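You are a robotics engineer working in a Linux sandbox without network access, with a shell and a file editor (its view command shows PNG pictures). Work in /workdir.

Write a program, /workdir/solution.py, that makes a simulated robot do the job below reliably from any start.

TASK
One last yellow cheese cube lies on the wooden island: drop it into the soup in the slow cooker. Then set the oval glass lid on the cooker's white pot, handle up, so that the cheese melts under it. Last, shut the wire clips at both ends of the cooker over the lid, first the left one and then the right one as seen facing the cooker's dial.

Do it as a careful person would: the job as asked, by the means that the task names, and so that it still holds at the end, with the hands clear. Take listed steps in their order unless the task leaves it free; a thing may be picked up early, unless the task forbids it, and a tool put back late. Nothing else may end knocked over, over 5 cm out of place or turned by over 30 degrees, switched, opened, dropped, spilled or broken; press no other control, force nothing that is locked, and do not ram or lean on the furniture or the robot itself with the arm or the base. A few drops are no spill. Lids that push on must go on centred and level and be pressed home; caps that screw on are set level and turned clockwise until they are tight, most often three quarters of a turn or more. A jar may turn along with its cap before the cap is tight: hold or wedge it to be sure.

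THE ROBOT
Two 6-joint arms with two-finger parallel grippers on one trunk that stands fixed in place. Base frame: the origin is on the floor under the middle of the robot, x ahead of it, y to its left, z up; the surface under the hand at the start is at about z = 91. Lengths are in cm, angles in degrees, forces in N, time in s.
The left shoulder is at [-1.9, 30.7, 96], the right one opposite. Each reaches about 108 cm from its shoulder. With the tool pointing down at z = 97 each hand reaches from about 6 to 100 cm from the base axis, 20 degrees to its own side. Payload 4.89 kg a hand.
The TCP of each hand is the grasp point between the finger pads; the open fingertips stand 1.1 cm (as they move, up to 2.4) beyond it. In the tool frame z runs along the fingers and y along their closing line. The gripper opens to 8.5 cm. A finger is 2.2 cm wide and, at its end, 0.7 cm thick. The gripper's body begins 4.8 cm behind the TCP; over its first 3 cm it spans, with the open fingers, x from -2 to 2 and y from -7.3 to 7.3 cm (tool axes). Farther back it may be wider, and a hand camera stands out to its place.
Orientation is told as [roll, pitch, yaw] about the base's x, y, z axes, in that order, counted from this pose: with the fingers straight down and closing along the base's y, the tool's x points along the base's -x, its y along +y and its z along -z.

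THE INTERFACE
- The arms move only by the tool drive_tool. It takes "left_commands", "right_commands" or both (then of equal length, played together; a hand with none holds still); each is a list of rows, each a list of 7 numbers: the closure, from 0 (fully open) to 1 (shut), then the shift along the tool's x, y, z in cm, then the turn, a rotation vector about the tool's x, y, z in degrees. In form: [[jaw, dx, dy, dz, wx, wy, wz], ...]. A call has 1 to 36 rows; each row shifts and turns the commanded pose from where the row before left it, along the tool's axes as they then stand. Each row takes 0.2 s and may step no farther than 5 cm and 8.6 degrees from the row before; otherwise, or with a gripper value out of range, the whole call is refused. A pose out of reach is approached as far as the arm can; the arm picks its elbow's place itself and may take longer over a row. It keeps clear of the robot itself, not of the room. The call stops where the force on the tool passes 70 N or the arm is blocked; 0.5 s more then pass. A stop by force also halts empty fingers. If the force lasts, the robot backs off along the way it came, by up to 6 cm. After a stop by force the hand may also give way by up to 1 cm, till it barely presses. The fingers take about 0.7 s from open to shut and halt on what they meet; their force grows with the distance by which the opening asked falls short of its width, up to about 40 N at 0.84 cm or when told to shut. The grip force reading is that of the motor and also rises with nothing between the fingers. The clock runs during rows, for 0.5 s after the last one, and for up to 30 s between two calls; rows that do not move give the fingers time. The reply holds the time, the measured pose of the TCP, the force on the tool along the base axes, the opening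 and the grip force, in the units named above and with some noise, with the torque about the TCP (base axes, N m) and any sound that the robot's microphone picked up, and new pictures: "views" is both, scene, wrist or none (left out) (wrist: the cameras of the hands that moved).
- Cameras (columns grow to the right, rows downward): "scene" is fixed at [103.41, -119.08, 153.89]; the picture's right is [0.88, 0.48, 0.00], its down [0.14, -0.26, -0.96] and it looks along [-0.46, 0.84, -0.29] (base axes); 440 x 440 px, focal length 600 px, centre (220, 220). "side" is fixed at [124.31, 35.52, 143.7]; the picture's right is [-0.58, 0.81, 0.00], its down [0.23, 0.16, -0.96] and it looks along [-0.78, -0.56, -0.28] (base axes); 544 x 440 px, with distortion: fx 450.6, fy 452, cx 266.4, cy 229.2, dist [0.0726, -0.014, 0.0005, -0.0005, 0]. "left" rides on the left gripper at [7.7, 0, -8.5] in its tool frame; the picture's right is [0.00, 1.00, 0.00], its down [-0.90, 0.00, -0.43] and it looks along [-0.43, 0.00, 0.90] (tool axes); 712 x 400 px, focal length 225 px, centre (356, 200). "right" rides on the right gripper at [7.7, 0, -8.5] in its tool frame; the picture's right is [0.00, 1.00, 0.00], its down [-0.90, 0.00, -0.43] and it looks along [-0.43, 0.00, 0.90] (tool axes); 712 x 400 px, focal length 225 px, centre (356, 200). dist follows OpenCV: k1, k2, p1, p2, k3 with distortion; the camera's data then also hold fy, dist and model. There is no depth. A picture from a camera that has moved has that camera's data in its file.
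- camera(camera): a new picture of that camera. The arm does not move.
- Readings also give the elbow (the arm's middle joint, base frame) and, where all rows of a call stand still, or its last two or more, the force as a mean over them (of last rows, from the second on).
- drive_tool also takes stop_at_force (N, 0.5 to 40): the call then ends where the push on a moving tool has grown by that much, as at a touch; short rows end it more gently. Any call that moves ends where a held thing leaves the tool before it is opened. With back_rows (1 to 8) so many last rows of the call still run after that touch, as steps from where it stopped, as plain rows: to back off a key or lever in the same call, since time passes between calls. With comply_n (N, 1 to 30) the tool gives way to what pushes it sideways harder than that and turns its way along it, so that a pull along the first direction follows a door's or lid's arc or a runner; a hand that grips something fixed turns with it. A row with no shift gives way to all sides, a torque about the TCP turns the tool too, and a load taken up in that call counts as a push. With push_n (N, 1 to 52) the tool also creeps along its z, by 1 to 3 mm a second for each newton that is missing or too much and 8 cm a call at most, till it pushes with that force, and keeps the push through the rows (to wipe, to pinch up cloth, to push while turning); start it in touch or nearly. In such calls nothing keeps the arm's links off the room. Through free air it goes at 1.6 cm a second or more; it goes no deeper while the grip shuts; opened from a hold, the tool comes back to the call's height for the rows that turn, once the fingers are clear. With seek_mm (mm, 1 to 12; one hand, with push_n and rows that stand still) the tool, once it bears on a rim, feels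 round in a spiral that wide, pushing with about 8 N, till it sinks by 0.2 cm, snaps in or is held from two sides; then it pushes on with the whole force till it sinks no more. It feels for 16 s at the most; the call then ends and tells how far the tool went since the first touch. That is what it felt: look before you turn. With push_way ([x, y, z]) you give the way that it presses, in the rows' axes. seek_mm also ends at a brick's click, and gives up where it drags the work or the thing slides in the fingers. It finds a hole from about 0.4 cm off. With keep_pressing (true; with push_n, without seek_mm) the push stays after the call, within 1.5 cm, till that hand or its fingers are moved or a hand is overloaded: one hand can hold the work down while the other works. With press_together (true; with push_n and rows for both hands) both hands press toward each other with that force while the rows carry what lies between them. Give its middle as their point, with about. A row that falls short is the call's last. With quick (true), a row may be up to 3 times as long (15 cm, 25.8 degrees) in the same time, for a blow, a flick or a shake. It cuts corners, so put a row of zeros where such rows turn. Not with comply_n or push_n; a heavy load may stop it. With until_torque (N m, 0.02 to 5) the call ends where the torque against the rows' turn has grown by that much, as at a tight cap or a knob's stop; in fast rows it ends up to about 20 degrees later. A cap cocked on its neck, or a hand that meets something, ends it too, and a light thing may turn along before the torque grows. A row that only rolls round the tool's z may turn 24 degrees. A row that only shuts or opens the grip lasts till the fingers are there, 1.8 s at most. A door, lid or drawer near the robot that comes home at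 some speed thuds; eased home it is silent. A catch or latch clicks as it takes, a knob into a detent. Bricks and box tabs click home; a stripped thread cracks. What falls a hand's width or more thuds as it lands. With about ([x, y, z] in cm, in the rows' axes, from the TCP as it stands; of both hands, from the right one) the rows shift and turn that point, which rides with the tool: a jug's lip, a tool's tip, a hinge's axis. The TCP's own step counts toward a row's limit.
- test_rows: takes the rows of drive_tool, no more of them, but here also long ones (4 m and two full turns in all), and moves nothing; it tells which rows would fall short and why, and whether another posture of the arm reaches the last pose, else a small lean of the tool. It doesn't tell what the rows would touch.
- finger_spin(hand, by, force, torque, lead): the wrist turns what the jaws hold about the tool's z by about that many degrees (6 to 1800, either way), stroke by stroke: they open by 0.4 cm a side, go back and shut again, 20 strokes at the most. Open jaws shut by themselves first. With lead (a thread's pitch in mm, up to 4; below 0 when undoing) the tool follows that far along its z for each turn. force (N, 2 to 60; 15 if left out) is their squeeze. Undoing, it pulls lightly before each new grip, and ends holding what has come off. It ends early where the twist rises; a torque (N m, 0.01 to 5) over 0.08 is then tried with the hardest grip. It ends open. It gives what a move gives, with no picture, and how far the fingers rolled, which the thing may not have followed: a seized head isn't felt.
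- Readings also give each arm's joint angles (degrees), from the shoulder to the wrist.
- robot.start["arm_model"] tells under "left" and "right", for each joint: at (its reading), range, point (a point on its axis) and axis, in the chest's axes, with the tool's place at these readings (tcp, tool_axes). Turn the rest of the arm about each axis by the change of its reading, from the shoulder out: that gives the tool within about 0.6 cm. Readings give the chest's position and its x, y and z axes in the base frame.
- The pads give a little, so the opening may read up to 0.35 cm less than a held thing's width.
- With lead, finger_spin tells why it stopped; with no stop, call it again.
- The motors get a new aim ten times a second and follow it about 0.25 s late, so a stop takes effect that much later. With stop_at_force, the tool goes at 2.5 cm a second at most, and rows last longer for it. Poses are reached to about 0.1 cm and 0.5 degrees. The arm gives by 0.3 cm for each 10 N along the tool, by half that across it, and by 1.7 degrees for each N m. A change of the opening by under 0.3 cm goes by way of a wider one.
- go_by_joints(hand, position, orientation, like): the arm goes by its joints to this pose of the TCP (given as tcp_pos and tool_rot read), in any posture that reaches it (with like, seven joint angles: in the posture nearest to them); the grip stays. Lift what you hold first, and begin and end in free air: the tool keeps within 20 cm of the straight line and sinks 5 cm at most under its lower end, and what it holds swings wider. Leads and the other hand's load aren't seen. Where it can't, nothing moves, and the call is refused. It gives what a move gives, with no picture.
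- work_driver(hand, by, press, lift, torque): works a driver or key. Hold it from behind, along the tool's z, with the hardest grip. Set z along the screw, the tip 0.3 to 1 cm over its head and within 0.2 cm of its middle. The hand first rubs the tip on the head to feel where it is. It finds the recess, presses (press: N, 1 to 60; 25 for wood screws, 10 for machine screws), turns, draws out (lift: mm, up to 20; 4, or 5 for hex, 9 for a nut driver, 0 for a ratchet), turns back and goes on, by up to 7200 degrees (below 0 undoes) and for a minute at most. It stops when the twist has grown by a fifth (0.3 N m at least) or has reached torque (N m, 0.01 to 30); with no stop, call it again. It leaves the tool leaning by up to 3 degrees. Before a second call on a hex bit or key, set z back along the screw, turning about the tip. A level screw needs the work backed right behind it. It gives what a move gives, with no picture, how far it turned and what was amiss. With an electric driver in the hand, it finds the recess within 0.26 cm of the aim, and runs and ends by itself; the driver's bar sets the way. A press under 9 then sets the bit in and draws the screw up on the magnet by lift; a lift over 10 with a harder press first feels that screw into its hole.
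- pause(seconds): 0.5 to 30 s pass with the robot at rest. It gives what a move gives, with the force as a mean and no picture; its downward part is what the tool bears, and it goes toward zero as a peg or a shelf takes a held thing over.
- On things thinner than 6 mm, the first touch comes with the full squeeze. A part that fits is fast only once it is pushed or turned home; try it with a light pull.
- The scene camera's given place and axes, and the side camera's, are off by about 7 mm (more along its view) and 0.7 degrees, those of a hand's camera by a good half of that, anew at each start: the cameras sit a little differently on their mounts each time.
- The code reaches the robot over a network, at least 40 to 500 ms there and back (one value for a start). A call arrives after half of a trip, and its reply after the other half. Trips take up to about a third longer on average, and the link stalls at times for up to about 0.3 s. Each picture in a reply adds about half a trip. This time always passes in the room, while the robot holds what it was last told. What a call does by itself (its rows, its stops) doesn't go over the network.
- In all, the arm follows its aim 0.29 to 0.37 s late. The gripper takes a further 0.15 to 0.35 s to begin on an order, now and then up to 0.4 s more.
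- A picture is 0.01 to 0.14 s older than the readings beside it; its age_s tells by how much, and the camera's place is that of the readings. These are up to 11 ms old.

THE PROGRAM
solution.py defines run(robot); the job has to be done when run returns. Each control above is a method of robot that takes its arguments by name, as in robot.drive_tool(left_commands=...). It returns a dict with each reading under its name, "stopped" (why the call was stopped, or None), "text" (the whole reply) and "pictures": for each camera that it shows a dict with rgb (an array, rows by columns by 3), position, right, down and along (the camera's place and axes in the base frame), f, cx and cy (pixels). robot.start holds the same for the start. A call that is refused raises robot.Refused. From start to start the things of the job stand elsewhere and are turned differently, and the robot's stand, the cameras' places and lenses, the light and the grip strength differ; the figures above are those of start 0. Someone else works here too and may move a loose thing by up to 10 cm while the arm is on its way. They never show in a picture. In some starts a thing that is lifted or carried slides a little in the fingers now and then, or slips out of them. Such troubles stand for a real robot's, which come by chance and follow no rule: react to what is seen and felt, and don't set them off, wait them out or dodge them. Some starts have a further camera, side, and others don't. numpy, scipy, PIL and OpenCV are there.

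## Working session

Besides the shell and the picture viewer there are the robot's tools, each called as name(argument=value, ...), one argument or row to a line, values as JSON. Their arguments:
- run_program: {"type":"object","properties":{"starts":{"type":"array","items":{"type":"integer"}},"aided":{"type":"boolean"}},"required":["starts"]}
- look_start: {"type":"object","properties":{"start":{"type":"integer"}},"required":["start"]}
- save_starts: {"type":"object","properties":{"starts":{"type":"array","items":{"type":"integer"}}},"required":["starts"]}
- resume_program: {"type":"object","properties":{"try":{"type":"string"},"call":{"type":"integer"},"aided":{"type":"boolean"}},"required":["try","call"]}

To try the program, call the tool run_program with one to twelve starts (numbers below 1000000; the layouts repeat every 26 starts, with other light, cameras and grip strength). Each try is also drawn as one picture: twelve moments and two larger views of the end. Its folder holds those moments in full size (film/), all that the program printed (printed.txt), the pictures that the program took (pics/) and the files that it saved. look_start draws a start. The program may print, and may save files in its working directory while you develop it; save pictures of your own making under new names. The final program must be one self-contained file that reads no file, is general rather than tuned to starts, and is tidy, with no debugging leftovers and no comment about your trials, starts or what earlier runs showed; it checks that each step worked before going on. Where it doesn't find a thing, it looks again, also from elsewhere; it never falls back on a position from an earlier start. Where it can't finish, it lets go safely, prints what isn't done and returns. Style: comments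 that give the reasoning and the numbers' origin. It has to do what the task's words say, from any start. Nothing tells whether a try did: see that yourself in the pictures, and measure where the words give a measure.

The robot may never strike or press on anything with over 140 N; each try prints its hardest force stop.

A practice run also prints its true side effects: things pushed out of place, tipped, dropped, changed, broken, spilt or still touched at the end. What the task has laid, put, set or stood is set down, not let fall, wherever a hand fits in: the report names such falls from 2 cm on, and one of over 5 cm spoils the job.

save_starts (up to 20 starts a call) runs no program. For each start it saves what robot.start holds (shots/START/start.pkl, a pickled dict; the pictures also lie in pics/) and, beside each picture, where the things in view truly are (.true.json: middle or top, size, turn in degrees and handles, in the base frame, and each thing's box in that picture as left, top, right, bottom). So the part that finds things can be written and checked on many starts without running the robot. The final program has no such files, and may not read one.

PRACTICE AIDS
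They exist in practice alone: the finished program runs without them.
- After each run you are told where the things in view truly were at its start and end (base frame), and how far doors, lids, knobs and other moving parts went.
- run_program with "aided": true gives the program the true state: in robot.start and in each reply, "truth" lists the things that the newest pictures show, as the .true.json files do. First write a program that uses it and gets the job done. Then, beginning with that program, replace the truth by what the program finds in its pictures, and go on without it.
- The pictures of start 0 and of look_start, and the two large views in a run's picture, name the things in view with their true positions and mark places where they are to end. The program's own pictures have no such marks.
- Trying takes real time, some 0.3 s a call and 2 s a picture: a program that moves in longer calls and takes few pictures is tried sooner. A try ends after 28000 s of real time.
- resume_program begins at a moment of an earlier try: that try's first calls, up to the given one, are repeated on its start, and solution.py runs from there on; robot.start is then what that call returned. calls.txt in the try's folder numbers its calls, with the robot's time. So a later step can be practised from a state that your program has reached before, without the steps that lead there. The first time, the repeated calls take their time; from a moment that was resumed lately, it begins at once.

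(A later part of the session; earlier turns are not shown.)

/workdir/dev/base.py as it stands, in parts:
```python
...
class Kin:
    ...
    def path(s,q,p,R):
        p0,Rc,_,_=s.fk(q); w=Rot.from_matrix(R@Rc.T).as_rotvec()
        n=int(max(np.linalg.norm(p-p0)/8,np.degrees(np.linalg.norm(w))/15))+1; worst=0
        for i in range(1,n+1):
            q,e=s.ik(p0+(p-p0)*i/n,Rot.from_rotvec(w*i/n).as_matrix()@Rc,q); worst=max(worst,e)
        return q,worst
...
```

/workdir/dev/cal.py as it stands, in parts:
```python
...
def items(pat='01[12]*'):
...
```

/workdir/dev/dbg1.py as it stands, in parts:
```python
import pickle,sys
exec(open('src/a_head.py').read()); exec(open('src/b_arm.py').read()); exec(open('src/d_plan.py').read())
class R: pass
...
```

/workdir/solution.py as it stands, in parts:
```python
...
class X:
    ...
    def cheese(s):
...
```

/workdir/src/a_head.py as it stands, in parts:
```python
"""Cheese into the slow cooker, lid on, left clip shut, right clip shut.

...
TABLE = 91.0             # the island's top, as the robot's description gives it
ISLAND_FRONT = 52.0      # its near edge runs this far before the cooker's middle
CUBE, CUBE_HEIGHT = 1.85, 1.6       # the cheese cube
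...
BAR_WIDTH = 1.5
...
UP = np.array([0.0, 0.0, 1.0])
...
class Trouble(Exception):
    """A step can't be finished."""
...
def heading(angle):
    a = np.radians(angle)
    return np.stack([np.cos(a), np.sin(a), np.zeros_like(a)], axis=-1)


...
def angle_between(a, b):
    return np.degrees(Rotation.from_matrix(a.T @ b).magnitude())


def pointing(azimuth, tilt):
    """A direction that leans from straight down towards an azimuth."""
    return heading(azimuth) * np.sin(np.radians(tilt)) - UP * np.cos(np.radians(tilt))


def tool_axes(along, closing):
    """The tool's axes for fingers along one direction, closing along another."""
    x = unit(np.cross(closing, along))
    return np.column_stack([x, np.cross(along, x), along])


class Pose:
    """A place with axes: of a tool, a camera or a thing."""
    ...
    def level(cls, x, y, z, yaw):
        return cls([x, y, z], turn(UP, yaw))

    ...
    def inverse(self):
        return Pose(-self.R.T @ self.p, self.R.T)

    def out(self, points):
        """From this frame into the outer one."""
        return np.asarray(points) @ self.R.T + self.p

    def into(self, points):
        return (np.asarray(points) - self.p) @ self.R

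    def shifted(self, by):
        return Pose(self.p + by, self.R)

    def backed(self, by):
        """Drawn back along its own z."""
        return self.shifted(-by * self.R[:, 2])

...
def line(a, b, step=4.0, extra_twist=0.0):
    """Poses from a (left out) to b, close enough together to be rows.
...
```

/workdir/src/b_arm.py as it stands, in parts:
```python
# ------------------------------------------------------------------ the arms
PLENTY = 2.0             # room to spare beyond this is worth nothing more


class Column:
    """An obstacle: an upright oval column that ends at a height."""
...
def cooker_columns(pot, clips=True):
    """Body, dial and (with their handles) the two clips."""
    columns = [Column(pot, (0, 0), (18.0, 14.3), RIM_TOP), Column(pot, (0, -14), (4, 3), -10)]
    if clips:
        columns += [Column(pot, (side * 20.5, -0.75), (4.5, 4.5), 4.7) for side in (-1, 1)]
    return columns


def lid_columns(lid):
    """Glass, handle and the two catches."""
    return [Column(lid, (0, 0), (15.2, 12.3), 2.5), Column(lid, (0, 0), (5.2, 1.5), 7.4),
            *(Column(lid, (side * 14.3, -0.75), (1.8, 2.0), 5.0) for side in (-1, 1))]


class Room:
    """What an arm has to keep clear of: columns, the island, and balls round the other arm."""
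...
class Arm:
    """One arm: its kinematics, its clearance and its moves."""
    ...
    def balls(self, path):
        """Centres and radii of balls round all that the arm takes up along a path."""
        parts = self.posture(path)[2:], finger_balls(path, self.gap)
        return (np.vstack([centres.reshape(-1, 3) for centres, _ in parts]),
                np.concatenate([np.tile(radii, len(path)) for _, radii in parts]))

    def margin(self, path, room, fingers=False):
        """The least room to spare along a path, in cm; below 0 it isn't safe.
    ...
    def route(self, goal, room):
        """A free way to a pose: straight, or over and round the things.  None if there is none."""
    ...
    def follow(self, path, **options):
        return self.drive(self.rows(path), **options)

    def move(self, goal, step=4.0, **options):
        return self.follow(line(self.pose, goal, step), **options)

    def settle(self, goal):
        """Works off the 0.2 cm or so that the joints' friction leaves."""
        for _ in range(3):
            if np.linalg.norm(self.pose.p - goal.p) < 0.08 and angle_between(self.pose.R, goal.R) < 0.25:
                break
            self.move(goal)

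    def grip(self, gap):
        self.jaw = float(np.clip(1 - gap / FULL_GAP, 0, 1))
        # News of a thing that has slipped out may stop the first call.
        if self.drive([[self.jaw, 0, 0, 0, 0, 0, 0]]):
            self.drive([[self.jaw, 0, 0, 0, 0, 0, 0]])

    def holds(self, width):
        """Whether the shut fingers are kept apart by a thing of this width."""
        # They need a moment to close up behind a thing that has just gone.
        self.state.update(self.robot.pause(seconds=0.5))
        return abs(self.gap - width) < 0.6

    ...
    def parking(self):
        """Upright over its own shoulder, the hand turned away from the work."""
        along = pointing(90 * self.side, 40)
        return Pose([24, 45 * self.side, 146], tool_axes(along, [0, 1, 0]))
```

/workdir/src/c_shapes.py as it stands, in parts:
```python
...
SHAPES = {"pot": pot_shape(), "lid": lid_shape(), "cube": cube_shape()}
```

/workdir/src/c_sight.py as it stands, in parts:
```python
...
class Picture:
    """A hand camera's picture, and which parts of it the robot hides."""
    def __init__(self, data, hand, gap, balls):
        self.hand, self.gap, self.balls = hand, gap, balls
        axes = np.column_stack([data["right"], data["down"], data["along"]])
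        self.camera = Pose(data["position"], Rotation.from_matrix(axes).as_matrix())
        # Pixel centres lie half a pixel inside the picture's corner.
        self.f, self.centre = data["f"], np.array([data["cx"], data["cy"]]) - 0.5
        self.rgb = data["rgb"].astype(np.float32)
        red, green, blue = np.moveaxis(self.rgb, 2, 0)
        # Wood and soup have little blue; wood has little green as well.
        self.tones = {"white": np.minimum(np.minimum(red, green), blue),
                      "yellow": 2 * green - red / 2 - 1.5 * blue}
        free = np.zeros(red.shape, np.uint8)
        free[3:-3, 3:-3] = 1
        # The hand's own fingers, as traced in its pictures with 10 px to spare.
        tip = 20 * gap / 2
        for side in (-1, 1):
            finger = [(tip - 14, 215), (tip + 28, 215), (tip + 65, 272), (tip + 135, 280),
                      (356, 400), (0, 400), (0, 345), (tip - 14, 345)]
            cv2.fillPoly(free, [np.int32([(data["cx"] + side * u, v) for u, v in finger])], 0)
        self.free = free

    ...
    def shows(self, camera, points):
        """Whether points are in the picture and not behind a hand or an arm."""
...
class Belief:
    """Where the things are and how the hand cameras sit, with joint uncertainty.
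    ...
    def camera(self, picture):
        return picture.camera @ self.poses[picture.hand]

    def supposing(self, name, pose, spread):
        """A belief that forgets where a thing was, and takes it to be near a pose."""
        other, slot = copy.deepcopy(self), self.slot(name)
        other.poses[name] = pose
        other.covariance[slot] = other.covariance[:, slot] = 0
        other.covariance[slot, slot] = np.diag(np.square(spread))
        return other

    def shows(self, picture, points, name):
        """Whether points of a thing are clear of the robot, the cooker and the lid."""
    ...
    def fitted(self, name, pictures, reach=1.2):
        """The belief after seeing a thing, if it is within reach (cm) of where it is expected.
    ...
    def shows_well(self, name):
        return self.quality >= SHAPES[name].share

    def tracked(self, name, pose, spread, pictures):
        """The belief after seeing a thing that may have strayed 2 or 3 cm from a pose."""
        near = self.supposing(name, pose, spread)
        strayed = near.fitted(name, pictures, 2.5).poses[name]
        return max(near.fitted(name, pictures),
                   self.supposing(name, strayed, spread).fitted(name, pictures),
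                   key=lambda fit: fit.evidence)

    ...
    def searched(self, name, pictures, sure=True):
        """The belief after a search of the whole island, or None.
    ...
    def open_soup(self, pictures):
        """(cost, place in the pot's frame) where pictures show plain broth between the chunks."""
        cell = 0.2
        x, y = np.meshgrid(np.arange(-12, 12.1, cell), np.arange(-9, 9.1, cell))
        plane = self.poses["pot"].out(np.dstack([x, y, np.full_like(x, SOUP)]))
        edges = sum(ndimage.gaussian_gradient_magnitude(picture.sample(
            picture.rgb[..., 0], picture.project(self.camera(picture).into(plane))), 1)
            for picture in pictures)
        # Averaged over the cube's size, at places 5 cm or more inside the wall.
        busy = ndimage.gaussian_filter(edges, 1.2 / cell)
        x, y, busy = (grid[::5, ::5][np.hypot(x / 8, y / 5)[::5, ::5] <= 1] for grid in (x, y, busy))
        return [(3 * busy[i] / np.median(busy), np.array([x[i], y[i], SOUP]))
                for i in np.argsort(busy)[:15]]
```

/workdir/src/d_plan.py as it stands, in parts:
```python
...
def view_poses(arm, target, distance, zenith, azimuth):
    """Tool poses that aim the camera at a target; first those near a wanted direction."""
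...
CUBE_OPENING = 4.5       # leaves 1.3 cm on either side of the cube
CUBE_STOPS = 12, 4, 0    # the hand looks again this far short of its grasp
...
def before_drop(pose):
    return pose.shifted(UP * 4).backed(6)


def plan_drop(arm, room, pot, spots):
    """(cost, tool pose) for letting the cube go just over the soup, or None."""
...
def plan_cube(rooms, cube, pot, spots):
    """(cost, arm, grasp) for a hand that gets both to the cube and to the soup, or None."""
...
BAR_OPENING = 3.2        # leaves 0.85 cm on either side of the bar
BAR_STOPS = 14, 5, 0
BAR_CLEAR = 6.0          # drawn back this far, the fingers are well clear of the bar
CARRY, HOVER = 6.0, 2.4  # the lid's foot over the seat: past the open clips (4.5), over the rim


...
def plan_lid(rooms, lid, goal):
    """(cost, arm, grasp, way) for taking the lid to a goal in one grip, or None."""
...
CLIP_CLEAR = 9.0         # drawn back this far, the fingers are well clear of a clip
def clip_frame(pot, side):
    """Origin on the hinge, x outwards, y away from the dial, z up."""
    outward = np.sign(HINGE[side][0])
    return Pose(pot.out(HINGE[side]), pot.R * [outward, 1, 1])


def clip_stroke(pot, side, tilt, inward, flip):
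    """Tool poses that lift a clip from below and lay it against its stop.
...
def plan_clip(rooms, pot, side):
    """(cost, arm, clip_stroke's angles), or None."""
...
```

View /workdir/v/a.png

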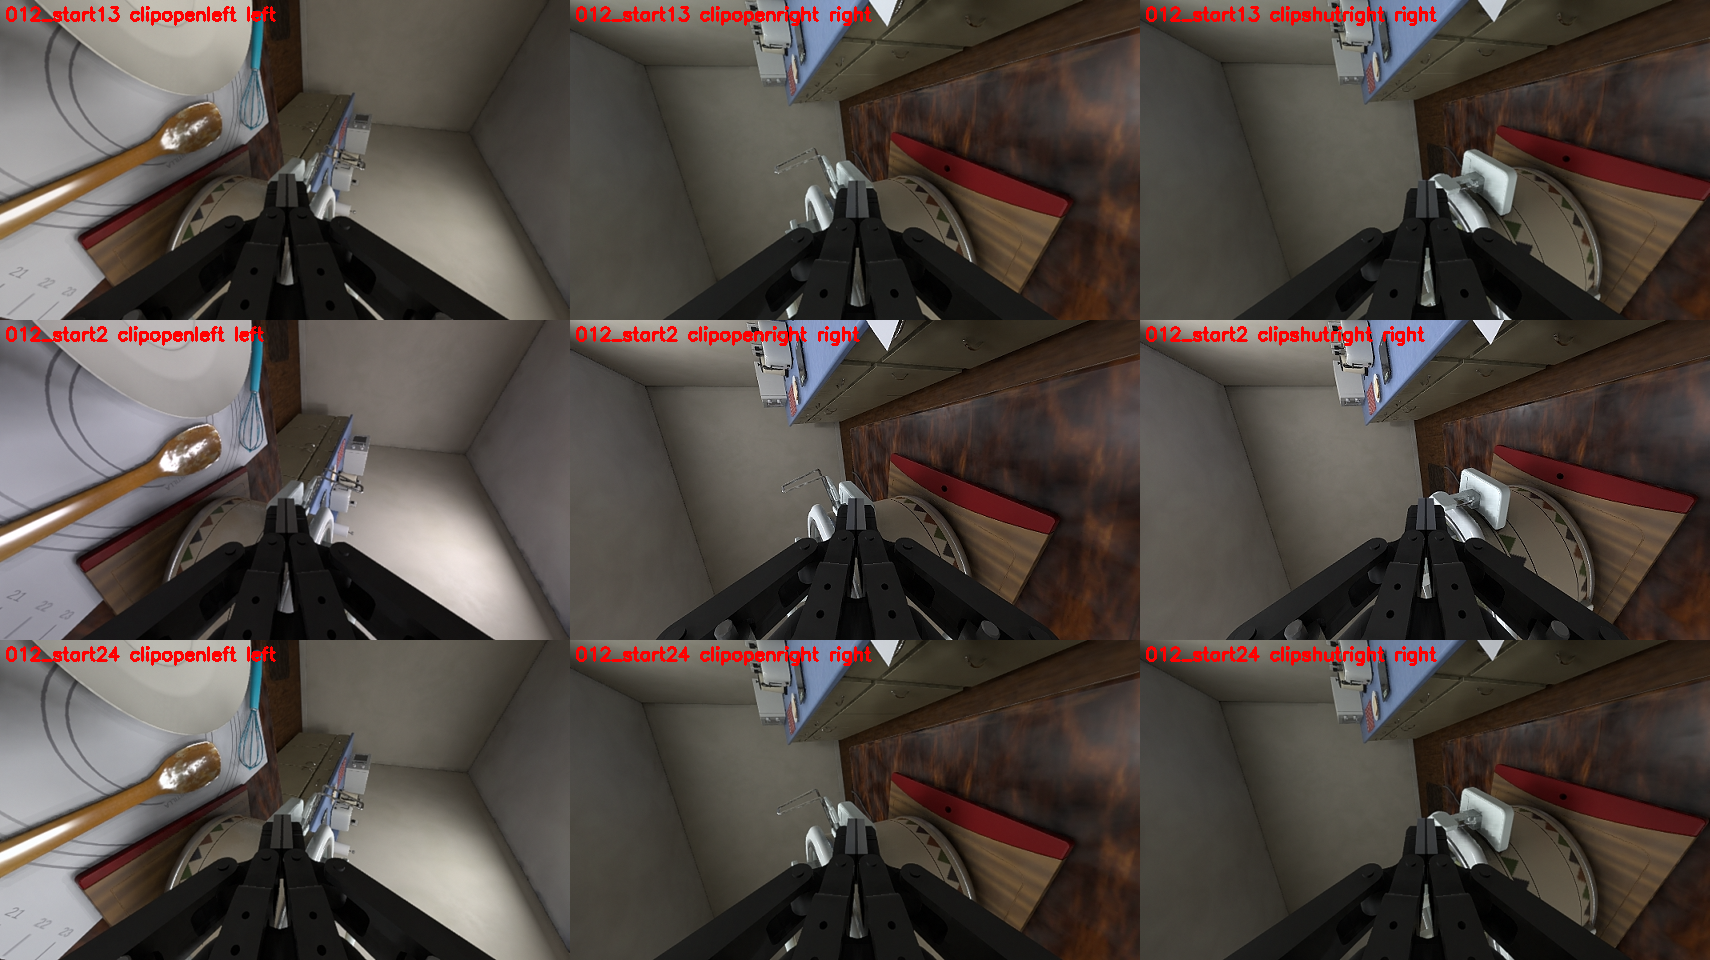

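```bash
cd /workdir; python3 - <<'E'
def sub(f,a,b):
    s=open(f).read(); assert s.count(a)==1,(f,a,s.count(a)); open(f,'w').write(s.replace(a,b))
C='src/c_sight.py'
sub(C,'''at places 5 cm or more inside the wall.
        busy = ndimage.gaussian_filter(edges, 1.2 / cell)
        x, y, busy = (grid[::5, ::5][np.hypot(x / 8, y / 5)[::5, ::5] <= 1] for grid in (x, y, busy))
''','''every cm, 4 cm or more inside the wall.
        busy = ndimage.gaussian_filter(edges, 1.4 / cell)
        inside = np.hypot(x / 9, y / 6)[::5, ::5] <= 1
        x, y, busy = (grid[::5, ::5][inside] for grid in (x, y, busy))
''')
sub(C,'[:15]]','[:25]]')
E
cat > src/e_job.py <<'E'
# ----------------------------------------------------- moving about, looking
TOUCH = 6.0              # stops a move near things; well over the force's noise of about 1 N


class Workplace:
    """Both arms and what they know of the island."""

    def __init__(self, robot):
        self.robot, self.state = robot, dict(robot.start)
        self.arms = [Arm(robot, name, self.state) for name in ("left", "right")]
        self.belief = Belief()
        self.island_front = None

    @property
    def pot(self):
        return self.belief.poses["pot"]

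    @property
    def lid(self):
        return self.belief.poses["lid"]

    def other(self, arm):
        return self.arms[arm is self.arms[0]]

    def columns(self):
        return cooker_columns(self.pot) + (lid_columns(self.lid) if "lid" in self.belief.poses else [])

    def room(self, arm, coming=()):
        """The room as it is, less what the other arm needs for poses to come."""
        other = self.other(arm)
        return Room(self.columns(), self.island_front, other.balls([other.pose, *coming]))

    def rooms(self, columns):
        """The room that each arm has once the other one is parked."""
        return {arm: Room(columns, self.island_front, self.other(arm).balls([self.other(arm).parking]))
                for arm in self.arms}

    def travel(self, arm, goal):
        """Goes through free air; only the loss of a load may cut that short."""
        way = arm.route(goal, self.room(arm))
        if way is None:
            raise Trouble(f"the {arm.name} arm has no free way")
        arm.cruise(way)

    def park(self, arm):
        if np.linalg.norm(arm.pose.p - arm.parking.p) > 3:
            self.travel(arm, arm.parking)

    def picture(self, arm, reply):
        other = self.other(arm)
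        return Picture(reply["pictures"][arm.name], arm.name, arm.gap, other.balls([other.pose]))

    def look(self, arm):
        return self.picture(arm, self.robot.camera(camera=arm.name))

    def view(self, arm, target, zenith=35, azimuth=-35, coming=()):
        """Pictures (one, or none if there is no way) of a target from 40 cm.

        The camera looks down from the arm's own side; the azimuth is the
        left arm's, and mirrored for the right one.
        """
        room = self.room(arm, coming)
        free = (pose for pose in view_poses(arm, target, 40, zenith, azimuth * arm.side)
                if arm.margin([pose], room, True) >= PLENTY)
        for pose in itertools.islice(free, 20):
            way = arm.route(pose, room)
            if way:
                arm.cruise(way)
                return [self.look(arm)]
        return []

    def track(self, name, pose, spread, pictures):
        """Takes a thing to be near a pose; tells whether the pictures bear that out."""
        fit = self.belief.tracked(name, pose, spread, pictures) if pictures else None
        seen = bool(fit) and fit.shows_well(name)
        self.belief = fit if seen else self.belief.supposing(name, pose, spread)
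        return seen

    def confirm(self, name, pictures):
        """Whether a thing is still there; what the pictures add is taken in."""
        if not pictures:
            return False
        fit = same = self.belief.fitted(name, pictures)
        if not fit.shows_well(name):
            fit = self.belief.tracked(name, self.belief.poses[name], Belief.STANDING, pictures)
        if fit.shows_well(name):
            self.belief = fit
        # A poor view still meets a third of the outline, an empty place a tenth.
        return fit.shows_well(name) or same.quality > 0.35

    def find(self, name, pictures=()):
        """Searches pictures for a thing, and takes new ones from elsewhere until it shows."""
        targets = [self.belief.poses[name].p] if name in self.belief.poses else []
        targets += [np.array([x, y, TABLE]) for x in (40, 70) for y in (0, -35, 35)]
        # The steep views see past the cooker, the flat ones show its dial.
        lookouts = [(arm, target, zenith) for target in targets for zenith in (20, 50)
                    for arm in self.arms]
        pictures, fresh = [], list(pictures)
        for lookout in lookouts + [None]:
            if fresh:
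                pictures = pictures[-3:] + fresh
                found = self.belief.searched(name, pictures)
                if found:
                    self.belief = found
                    return
            fresh = self.view(*lookout) if lookout else []
        raise Trouble(f"the {name} can't be found")

    def survey(self):
        """Finds cooker, lid and cube; gives the close pictures of the soup."""
        pictures = [self.picture(arm, self.robot.start) for arm in self.arms]
        for azimuth in (0, -30, 30):
            # Half a metre over the island the hands clear all that stands on it.
            axes = tool_axes(pointing(azimuth, 32), heading(azimuth + 90))
            for arm in self.arms:
                arm.cruise(line(arm.pose, Pose([52, arm.pose.p[1], TABLE + 49], axes)))
                pictures.append(self.look(arm))
            guess = self.belief.searched("pot", pictures, sure=False)
            if guess:
                break
        else:
            raise Trouble("the cooker can't be found")
        # From afar the rim shows edge-on: good enough to aim at, not to calibrate by.
        self.belief = self.belief.supposing("pot", guess.poses["pot"], Belief.STANDING)
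        self.island_front = self.pot.p[0] - ISLAND_FRONT
        close = [picture for arm in self.arms for picture in self.view(arm, self.pot.p)]
        for name in SHAPES:
            self.find(name, pictures + close)
        return close or pictures

    def reach_for(self, arm, name, grasp, stops):
        """Brings the open fingers round a thing, and looks on the way.

        If it has been moved, the hand draws back, it is found anew, and the answer is False.
        """
        self.park(self.other(arm))
        hover = (self.belief.poses[name] @ grasp).backed(stops[0])
        self.travel(arm, hover)
        for back in (*stops[1:], None):
            if not self.confirm(name, [self.look(arm)]):
                break
            goal = self.belief.poses[name] @ grasp
            if back is None:
                arm.settle(goal)
                return True
            if arm.move(goal.backed(back), 1.5, stop_at_force=TOUCH):
                break
        arm.move(hover)
        self.find(name, [self.look(arm)])
        return False


# ------------------------------------------------------------------- the job
class Job(Workplace):
    """The steps of the task.  Each checks its result, and tries again or raises Trouble."""

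    ATTEMPTS = 8

    # The cheese.
    def drop_cheese(self):
        spots = self.belief.open_soup(close) if (close := self.survey()) else []
        for _ in range(self.ATTEMPTS):
            plan = plan_cube(self.rooms(self.columns()), self.belief.poses["cube"], self.pot, spots)
            if plan is None:
                raise Trouble("neither hand reaches both the cube and the soup")
            _, arm, grasp = plan
            arm.grip(CUBE_OPENING)
            if not self.reach_for(arm, "cube", grasp, CUBE_STOPS):
                continue
            start = arm.pose
            arm.grip(CUBE - 0.7)        # some 30 N
            arm.move(start.backed(CUBE_STOPS[0]))
            try:
                if arm.holds(CUBE) and self.deliver_cube(arm, spots):
                    return
            except Trouble:
                if arm.holds(CUBE):
                    self.travel(arm, start.backed(CUBE_STOPS[0]))
                    arm.put_down(start, CUBE_OPENING)
                raise
            arm.grip(CUBE_OPENING)
            self.find("cube", [self.look(arm)])
        raise Trouble("the cube can't be held")

    def deliver_cube(self, arm, spots):
        """Takes the held cube to the soup; False if it is lost short of the pot."""
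        for _ in range(2):
            plan = plan_drop(arm, self.room(arm), self.pot, spots)
            if plan is None:
                raise Trouble("the soup is out of reach")
            drop = plan[1]
            self.travel(arm, before_drop(drop))
            if not arm.holds(CUBE):
                # The opening is 13 by 10 cm in half.
                x, y, _ = self.pot.into(arm.pose.p)
                return np.hypot(x / 11, y / 8) < 1
            if self.confirm("pot", [self.look(arm)]):
                break
            self.find("pot")
        else:
            raise Trouble("the pot isn't under the cube")
        arm.move(drop, 1.5, stop_at_force=TOUCH)
        for _ in range(2):
            arm.grip(CUBE_OPENING)
            arm.move(before_drop(drop))
            arm.grip(0)
            if not arm.holds(CUBE):
                return True
            arm.move(drop, 1.5, stop_at_force=TOUCH)
        raise Trouble("the cube sticks to the fingers")

    # The lid.
    def set_lid(self):
        for _ in range(self.ATTEMPTS):
            rooms = self.rooms(cooker_columns(self.pot))
            plan, turned = plan_lid(rooms, self.lid, self.pot), None
            if plan is None:
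                # Its own oval, end for end, is the one place known to be free.
                turned = self.lid @ Pose.level(0, 0, 0, 180)
                plan = plan_lid(rooms, self.lid, turned)
                if plan is None or plan_lid(rooms, turned, self.pot) is None:
                    raise Trouble("neither hand can take the lid to the pot")
            _, arm, grasp, way = plan
            arm.grip(BAR_OPENING)
            if not self.reach_for(arm, "lid", grasp, BAR_STOPS):
                continue
            way = [arm.pose] + [pose @ grasp for pose in way]
            arm.grip(0)
            if not (arm.holds(BAR_WIDTH) and self.carry(arm, way[1:])):
                arm.grip(BAR_OPENING)
                arm.move(arm.pose.backed(BAR_CLEAR), 2, stop_at_force=TOUCH)
            elif turned:
                arm.put_down(turned @ grasp, BAR_OPENING)
                self.belief = self.belief.supposing("lid", turned, Belief.STANDING)
            else:
                try:
                    self.lower_lid(arm, grasp.inverse())
                except Trouble:
                    self.park(self.other(arm))
                    arm.follow(line(arm.pose, way[-1]) + way[-2:1:-1])
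                    arm.put_down(way[0], BAR_OPENING)
                    raise
            if self.inspect_lid():
                return
        raise Trouble("the lid doesn't come to sit")

    @staticmethod
    def carry(arm, way):
        """Follows a way with the lid; False if it slips out."""
        # The first rows lift it; a poor grip shows there, with a short way to fall.
        for part in (way[:3], way[3:]):
            arm.cruise(part)
            if not arm.holds(BAR_WIDTH):
                return False
        return True

    def measure_lid(self, arm, held):
        """The lid's pose in the tool's frame, from both cameras, given a guess."""
        watching = [self.look(self.other(arm))]
        self.track("lid", arm.pose @ held, Belief.LOOSE, watching + [self.look(arm)])
        if not self.confirm("pot", watching):
            self.find("pot", watching)
        return arm.pose.inverse() @ self.lid

    def lower_lid(self, arm, held):
        """Lets the lid down into the seat, aimed by the free hand's camera, and lets go.

        The seat takes it within some 0.3 cm, and it may have slid in the fingers by more.
        """
        seat = self.pot @ held.inverse()
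        self.belief = self.belief.supposing("lid", arm.pose @ held, Belief.LOOSE)
        self.view(self.other(arm), self.pot.p + UP * HOVER, 40, -70,
                  coming=line(arm.pose, seat) + [seat.backed(BAR_CLEAR)])
        held = self.measure_lid(arm, held)
        for _ in range(4):
            arm.cruise(line(arm.pose, self.pot.shifted(UP * HOVER) @ held.inverse(), 2))
            if not arm.holds(BAR_WIDTH):
                break
            held = self.measure_lid(arm, held)
            seat = self.pot @ held.inverse()
            arm.settle(seat.shifted(UP * HOVER))
            arm.feel_down(seat)
            held = self.measure_lid(arm, held)
            # On the rim it would stand 0.9 cm high.
            x, y, z = self.pot.into(self.lid.p)
            if np.hypot(x, y) < 0.45 and z < 0.6:
                break
            arm.move(arm.pose.shifted(UP * HOVER))
        else:
            arm.feel_down(self.pot @ held.inverse())
        arm.let_go(BAR_OPENING)

    def inspect_lid(self):
        """Looks where the lid has been left; True if it sits in the pot's seat."""
        on_pot = np.linalg.norm(self.lid.p - self.pot.p) < 5
        pictures = [picture for arm in self.arms for picture in self.view(arm, self.lid.p)]
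        if not (on_pot and self.track("lid", self.lid, Belief.LOOSE, pictures)):
            self.find("lid", pictures)
            return False
        self.confirm("pot", pictures)
        # With one edge on the rim, its middle is 0.45 cm high and it leans by 2 degrees.
        lid = self.pot.inverse() @ self.lid
        return np.hypot(*lid.p[:2]) < 0.45 and lid.p[2] < 0.25 and lid.tilt < 1.2 and abs(lid.yaw) < 3

    # The clips.
    def shut_clip(self, side):
        for _ in range(3):
            plan = plan_clip(self.rooms(cooker_columns(self.pot, False) + lid_columns(self.lid)),
                             self.pot, side)
            if plan is None:
                raise Trouble(f"the {side} clip is out of reach")
            _, arm, angles = plan
            self.park(self.other(arm))
            pictures = self.view(arm, self.pot.p)
            if not self.confirm("pot", pictures):
                self.find("pot", pictures)
                self.track("lid", self.pot, Belief.LOOSE, pictures)
                continue
            stroke = clip_stroke(self.pot, side, *angles)
            outward = clip_frame(self.pot, side).R[:, 0]
            arm.grip(0)
            self.travel(arm, stroke[0].backed(CLIP_CLEAR).shifted(outward))
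            clicks = arm.clicks
            # The clip takes about 1 N; it would take 40 to tip the cooker.
            if not (arm.move(stroke[0], 2, stop_at_force=TOUCH)
                    or arm.follow(stroke[1:-1], stop_at_force=2 * TOUCH)):
                arm.move(stroke[-1].shifted(-0.8 * outward), 0.25, stop_at_force=8)
                arm.move(arm.pose.shifted(2.5 * outward + UP))
            arm.move(arm.pose.backed(7).shifted(outward))
            # It clicks only where its wire has gone over the lid's catch.
            if arm.clicks > clicks:
                return
        raise Trouble(f"the {side} clip doesn't click shut")

    def clear_hands(self):
        # The hand that is nearer to the work goes first.
        for arm in sorted(self.arms, key=lambda arm: -arm.pose.p[0]):
            if "pot" in self.belief.poses:
                self.park(arm)


def run(robot):
    job = Job(robot)
    steps = [("cheese in the soup", job.drop_cheese),
             ("lid on the pot", job.set_lid),
             ("left clip shut", lambda: job.shut_clip("left")),
             ("right clip shut", lambda: job.shut_clip("right"))]
    try:
        while steps:
            steps[0][1]()
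            print(f"Done: {steps.pop(0)[0]}.")
    except (Trouble, robot.Refused) as trouble:
        print(f"Stopped: {trouble}.  Not done: {', '.join(name for name, _ in steps)}.")
    try:
        job.clear_hands()
    except (Trouble, robot.Refused) as trouble:
        print(f"The hands stay where they are: {trouble}.")
E
python3 - <<'E'
def sub(f,a,b):
    s=open(f).read(); assert s.count(a)==1,(f,a,s.count(a)); open(f,'w').write(s.replace(a,b))
B='src/b_arm.py'
sub(B,'''    def move(self, goal,''','''    def cruise(self, path):
        """Follows a path through free air; only the loss of a load may cut that short."""
        stopped = self.follow(path)
        if stopped and "left the tool" not in stopped:
            raise Trouble(stopped)

    def move(self, goal,''')
sub(B,'''    def holds(self''','''    def feel_down(self, goal):
        """Lowers a load until it is borne, up to 0.6 cm beyond where that is expected."""
        self.move(goal.shifted(UP * 2.4))
        self.move(goal.shifted(-UP * 0.6), 0.25, stop_at_force=5)

    def let_go(self, opening):
        self.grip(opening)
        self.move(self.pose.backed(CLEAR), 2)

    def put_down(self, goal, opening):
        self.feel_down(goal)
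        self.let_go(opening)

    def holds(self''')
sub(B,"        self.move(goal.shifted(UP * 2.4))\n","        self.settle(goal.shifted(UP * HOVER))\n")
sub(B,'worth nothing more\n','''worth nothing more
HOVER = 2.4              # a load is aimed from this height: 1.5 cm over the pot's rim
CLEAR = 6.0              # drawn back this far, the fingers are clear of what they held
''')
D='src/d_plan.py'
sub(D,'''BAR_CLEAR = 6.0          # drawn back this far, the fingers are well clear of the bar
CARRY, HOVER = 6.0, 2.4  # the lid's foot over the seat: past the open clips (4.5), over the rim
''','''CARRY = 6.0              # the lid's foot over the seat, to pass the open clips (4.5)
''')
sub(D,'BAR_CLEAR','CLEAR')
E_='src/e_job.py'
s=open(E_).read().replace('BAR_CLEAR','CLEAR').replace("            arm.settle(seat.shifted(UP * HOVER))\n","").replace("spots = self.belief.open_soup(close) if (close := self.survey()) else []","pictures = self.survey()\n        spots = self.belief.open_soup(pictures)").replace("""            seat = self.pot @ held.inverse()
            arm.feel_down(seat)""","""            arm.feel_down(self.pot @ held.inverse())""").replace('''        """Goes through free air; only the loss of a load may cut that short."""\n''','')
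open(E_,'w').write(s)
E
cat > dev/trace.py <<'E'


# ---- development tracing
import pickle as _pk, time as _tm
_LOG=[]; _T={}; _J=[]
def _ps(p): return '(%.2f %.2f %.2f y%.1f t%.1f)'%(*p.p,p.yaw,p.tilt)
def _true(name):
    t=_T.get({'pot':'stoneware crock','lid':'glass lid','cube':'cheese cube'}[name])
    if not t: return ''
    z={'pot':111.8,'lid':t['centre'][2]-3.75,'cube':t['centre'][2]}[name]
    return ' TRUE(%.1f %.1f %.2f y%.0f t%.0f)'%(*t['centre'][:2],z,t['yaw'],t['tilt'])
def _say(*a): print('%5.1f'%_J[0].state['clock'],*a)
def _wrap(cls,name,after):
    f=getattr(cls,name)
    def g(self,*a,**k):
        r=f(self,*a,**k); after(self,r,*a,**k); return r
    setattr(cls,name,g)
_wrap(Workplace,'__init__',lambda s,r,*a:_J.append(s))
def _pic(s,r,arm,reply):
    for t in reply.get('truth') or []: _T[t['name']]=t
    import sys
    tag='/'.join(sys._getframe(i).f_code.co_name for i in (3,4,5) if sys._getframe(i).f_code.co_name not in('g','<listcomp>'))
    _LOG.append(dict(reply['pictures'][arm.name],tag=tag,hand=arm.name,tcp=arm.pose.p,R=arm.pose.R,gap=arm.gap,T=dict(_T),balls=r.balls,clock=s.state['clock'],poses={k:(v.p,v.R) for k,v in s.belief.poses.items()},cov=s.belief.covariance))
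_wrap(Workplace,'picture',_pic)
def _st(s,n): return _ps(s.belief.poses[n])+' q%.2f e%.0f'%(s.belief.quality,s.belief.evidence)+_true(n)
def _conf(s,r,n,*a): _say('#%d'%len(_LOG),'confirm',n,r,_st(s,n))
_wrap(Workplace,'confirm',_conf)
_wrap(Workplace,'track',lambda s,r,n,*a:_say('#%d'%len(_LOG),'track',n,r,_st(s,n),'rel',_ps(s.pot.inverse()@s.lid)))
_wrap(Workplace,'find',lambda s,r,n,*a:_say('#%d'%len(_LOG),'FIND',n,_st(s,n)))
_wrap(Workplace,'view',lambda s,r,arm,*a,**k:r or _say('NO VIEW',arm.name))
_wrap(Workplace,'reach_for',lambda s,r,arm,n,g,*a:_say('reach_for',n,arm.name,'tilt %.0f'%g.tilt,r))
_wrap(Job,'inspect_lid',lambda s,r:_say('inspect',r,_ps(s.pot.inverse()@s.lid)))
_wrap(Arm,'holds',lambda s,r,w:_say('holds',r,s.gap,'Fz',s.state[s.name+'_ft_force'][2]))
_wrap(Arm,'feel_down',lambda s,r,g:_say('feel_down',(s.pose.p-g.p).round(2),'%.1f'%angle_between(s.pose.R,g.R),s.state[s.name+'_ft_force']))
def _fol(s,r,path,**k):
    if r or 'heard' in s.state['text']: _say(s.name,'STOP' if r else '',(r or '')[:70],k,'short',(s.pose.p-path[-1].p).round(2),[e for e in s.state['text'].split('\n') if 'heard' in e])
    elif path and np.linalg.norm(s.pose.p-path[-1].p)>.8: _say(s.name,'OFF',(s.pose.p-path[-1].p).round(2))
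_wrap(Arm,'follow',_fol)
_run=run
def run(robot):
    try: _run(robot)
    finally:
        _pk.dump(_LOG,open('log.pkl','wb')); _say('end',_true('lid'),_true('pot'))
E
cat > dev/mk.sh <<'E'
cd /workdir; cat src/a_head.py src/b_arm.py src/c_shapes.py src/c_sight.py src/d_plan.py src/e_job.py "$@" > solution.py; python3 -m py_compile solution.py; python3 -m pyflakes solution.py 2>/dev/null; wc -l solution.py
E
sh dev/mk.sh dev/trace.py; python3 dev/feas.py 1 | grep -n "NONE\|TWO"; python3 dev/feas.py 2 | grep "NONE\|TWO"
```

```text
1355 solution.py
3: 2 pot [ 70. -10.] cube NONE [ 36. -16.  92.] [  1. -10.   1.] | lid 0.8 right t10 re 0.5 | left 0.0 l (65, 0, 1) | right 0.0 r (65, 0, 1) 0.2s
9: 8 pot [95. -5.] cube 3.0 right t0 drop t40 [-1.   1.   0.4] TWO left | lid 2.0 right t50 re 2.1 | left 0.0 l (65, 0, 1) | right 0.0 r (65, 0, 1) 1.9s
20:19 pot [ 70. -10.] cube NONE [ 35. -16.  92.] [-16.   5.   1.] | lid 1.1 right t10 re 0.5 | left 0.0 l (65, 0, 1) | right 0.0 r (65, 0, 1) 0.1s
22:21 pot [ 75. -10.] cube NONE [ 42. -14.  92.] [ -9. -10.   1.] | lid 1.2 right t10 re 0.7 | left 0.0 l (65, 0, 1) | right 0.0 r (65, 0, 1) 0.2s
 3 pot [ 70. -15.] cube NONE [ 33. -23.  92.] [15.  3.  1.] | lid 0.1 right t0 re 0.4 | left 0.0 l (65, 0, 1) | right 0.0 r (65, 0, 1) 0.2s
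 8 pot [95. -5.] cube 3.0 right t0 drop t40 [-1.   1.   0.4] TWO left | lid 2.0 right t50 re 2.1 | left 0.0 l (65, 0, 1) | right 0.0 r (65, 0, 1) 2.3s
```

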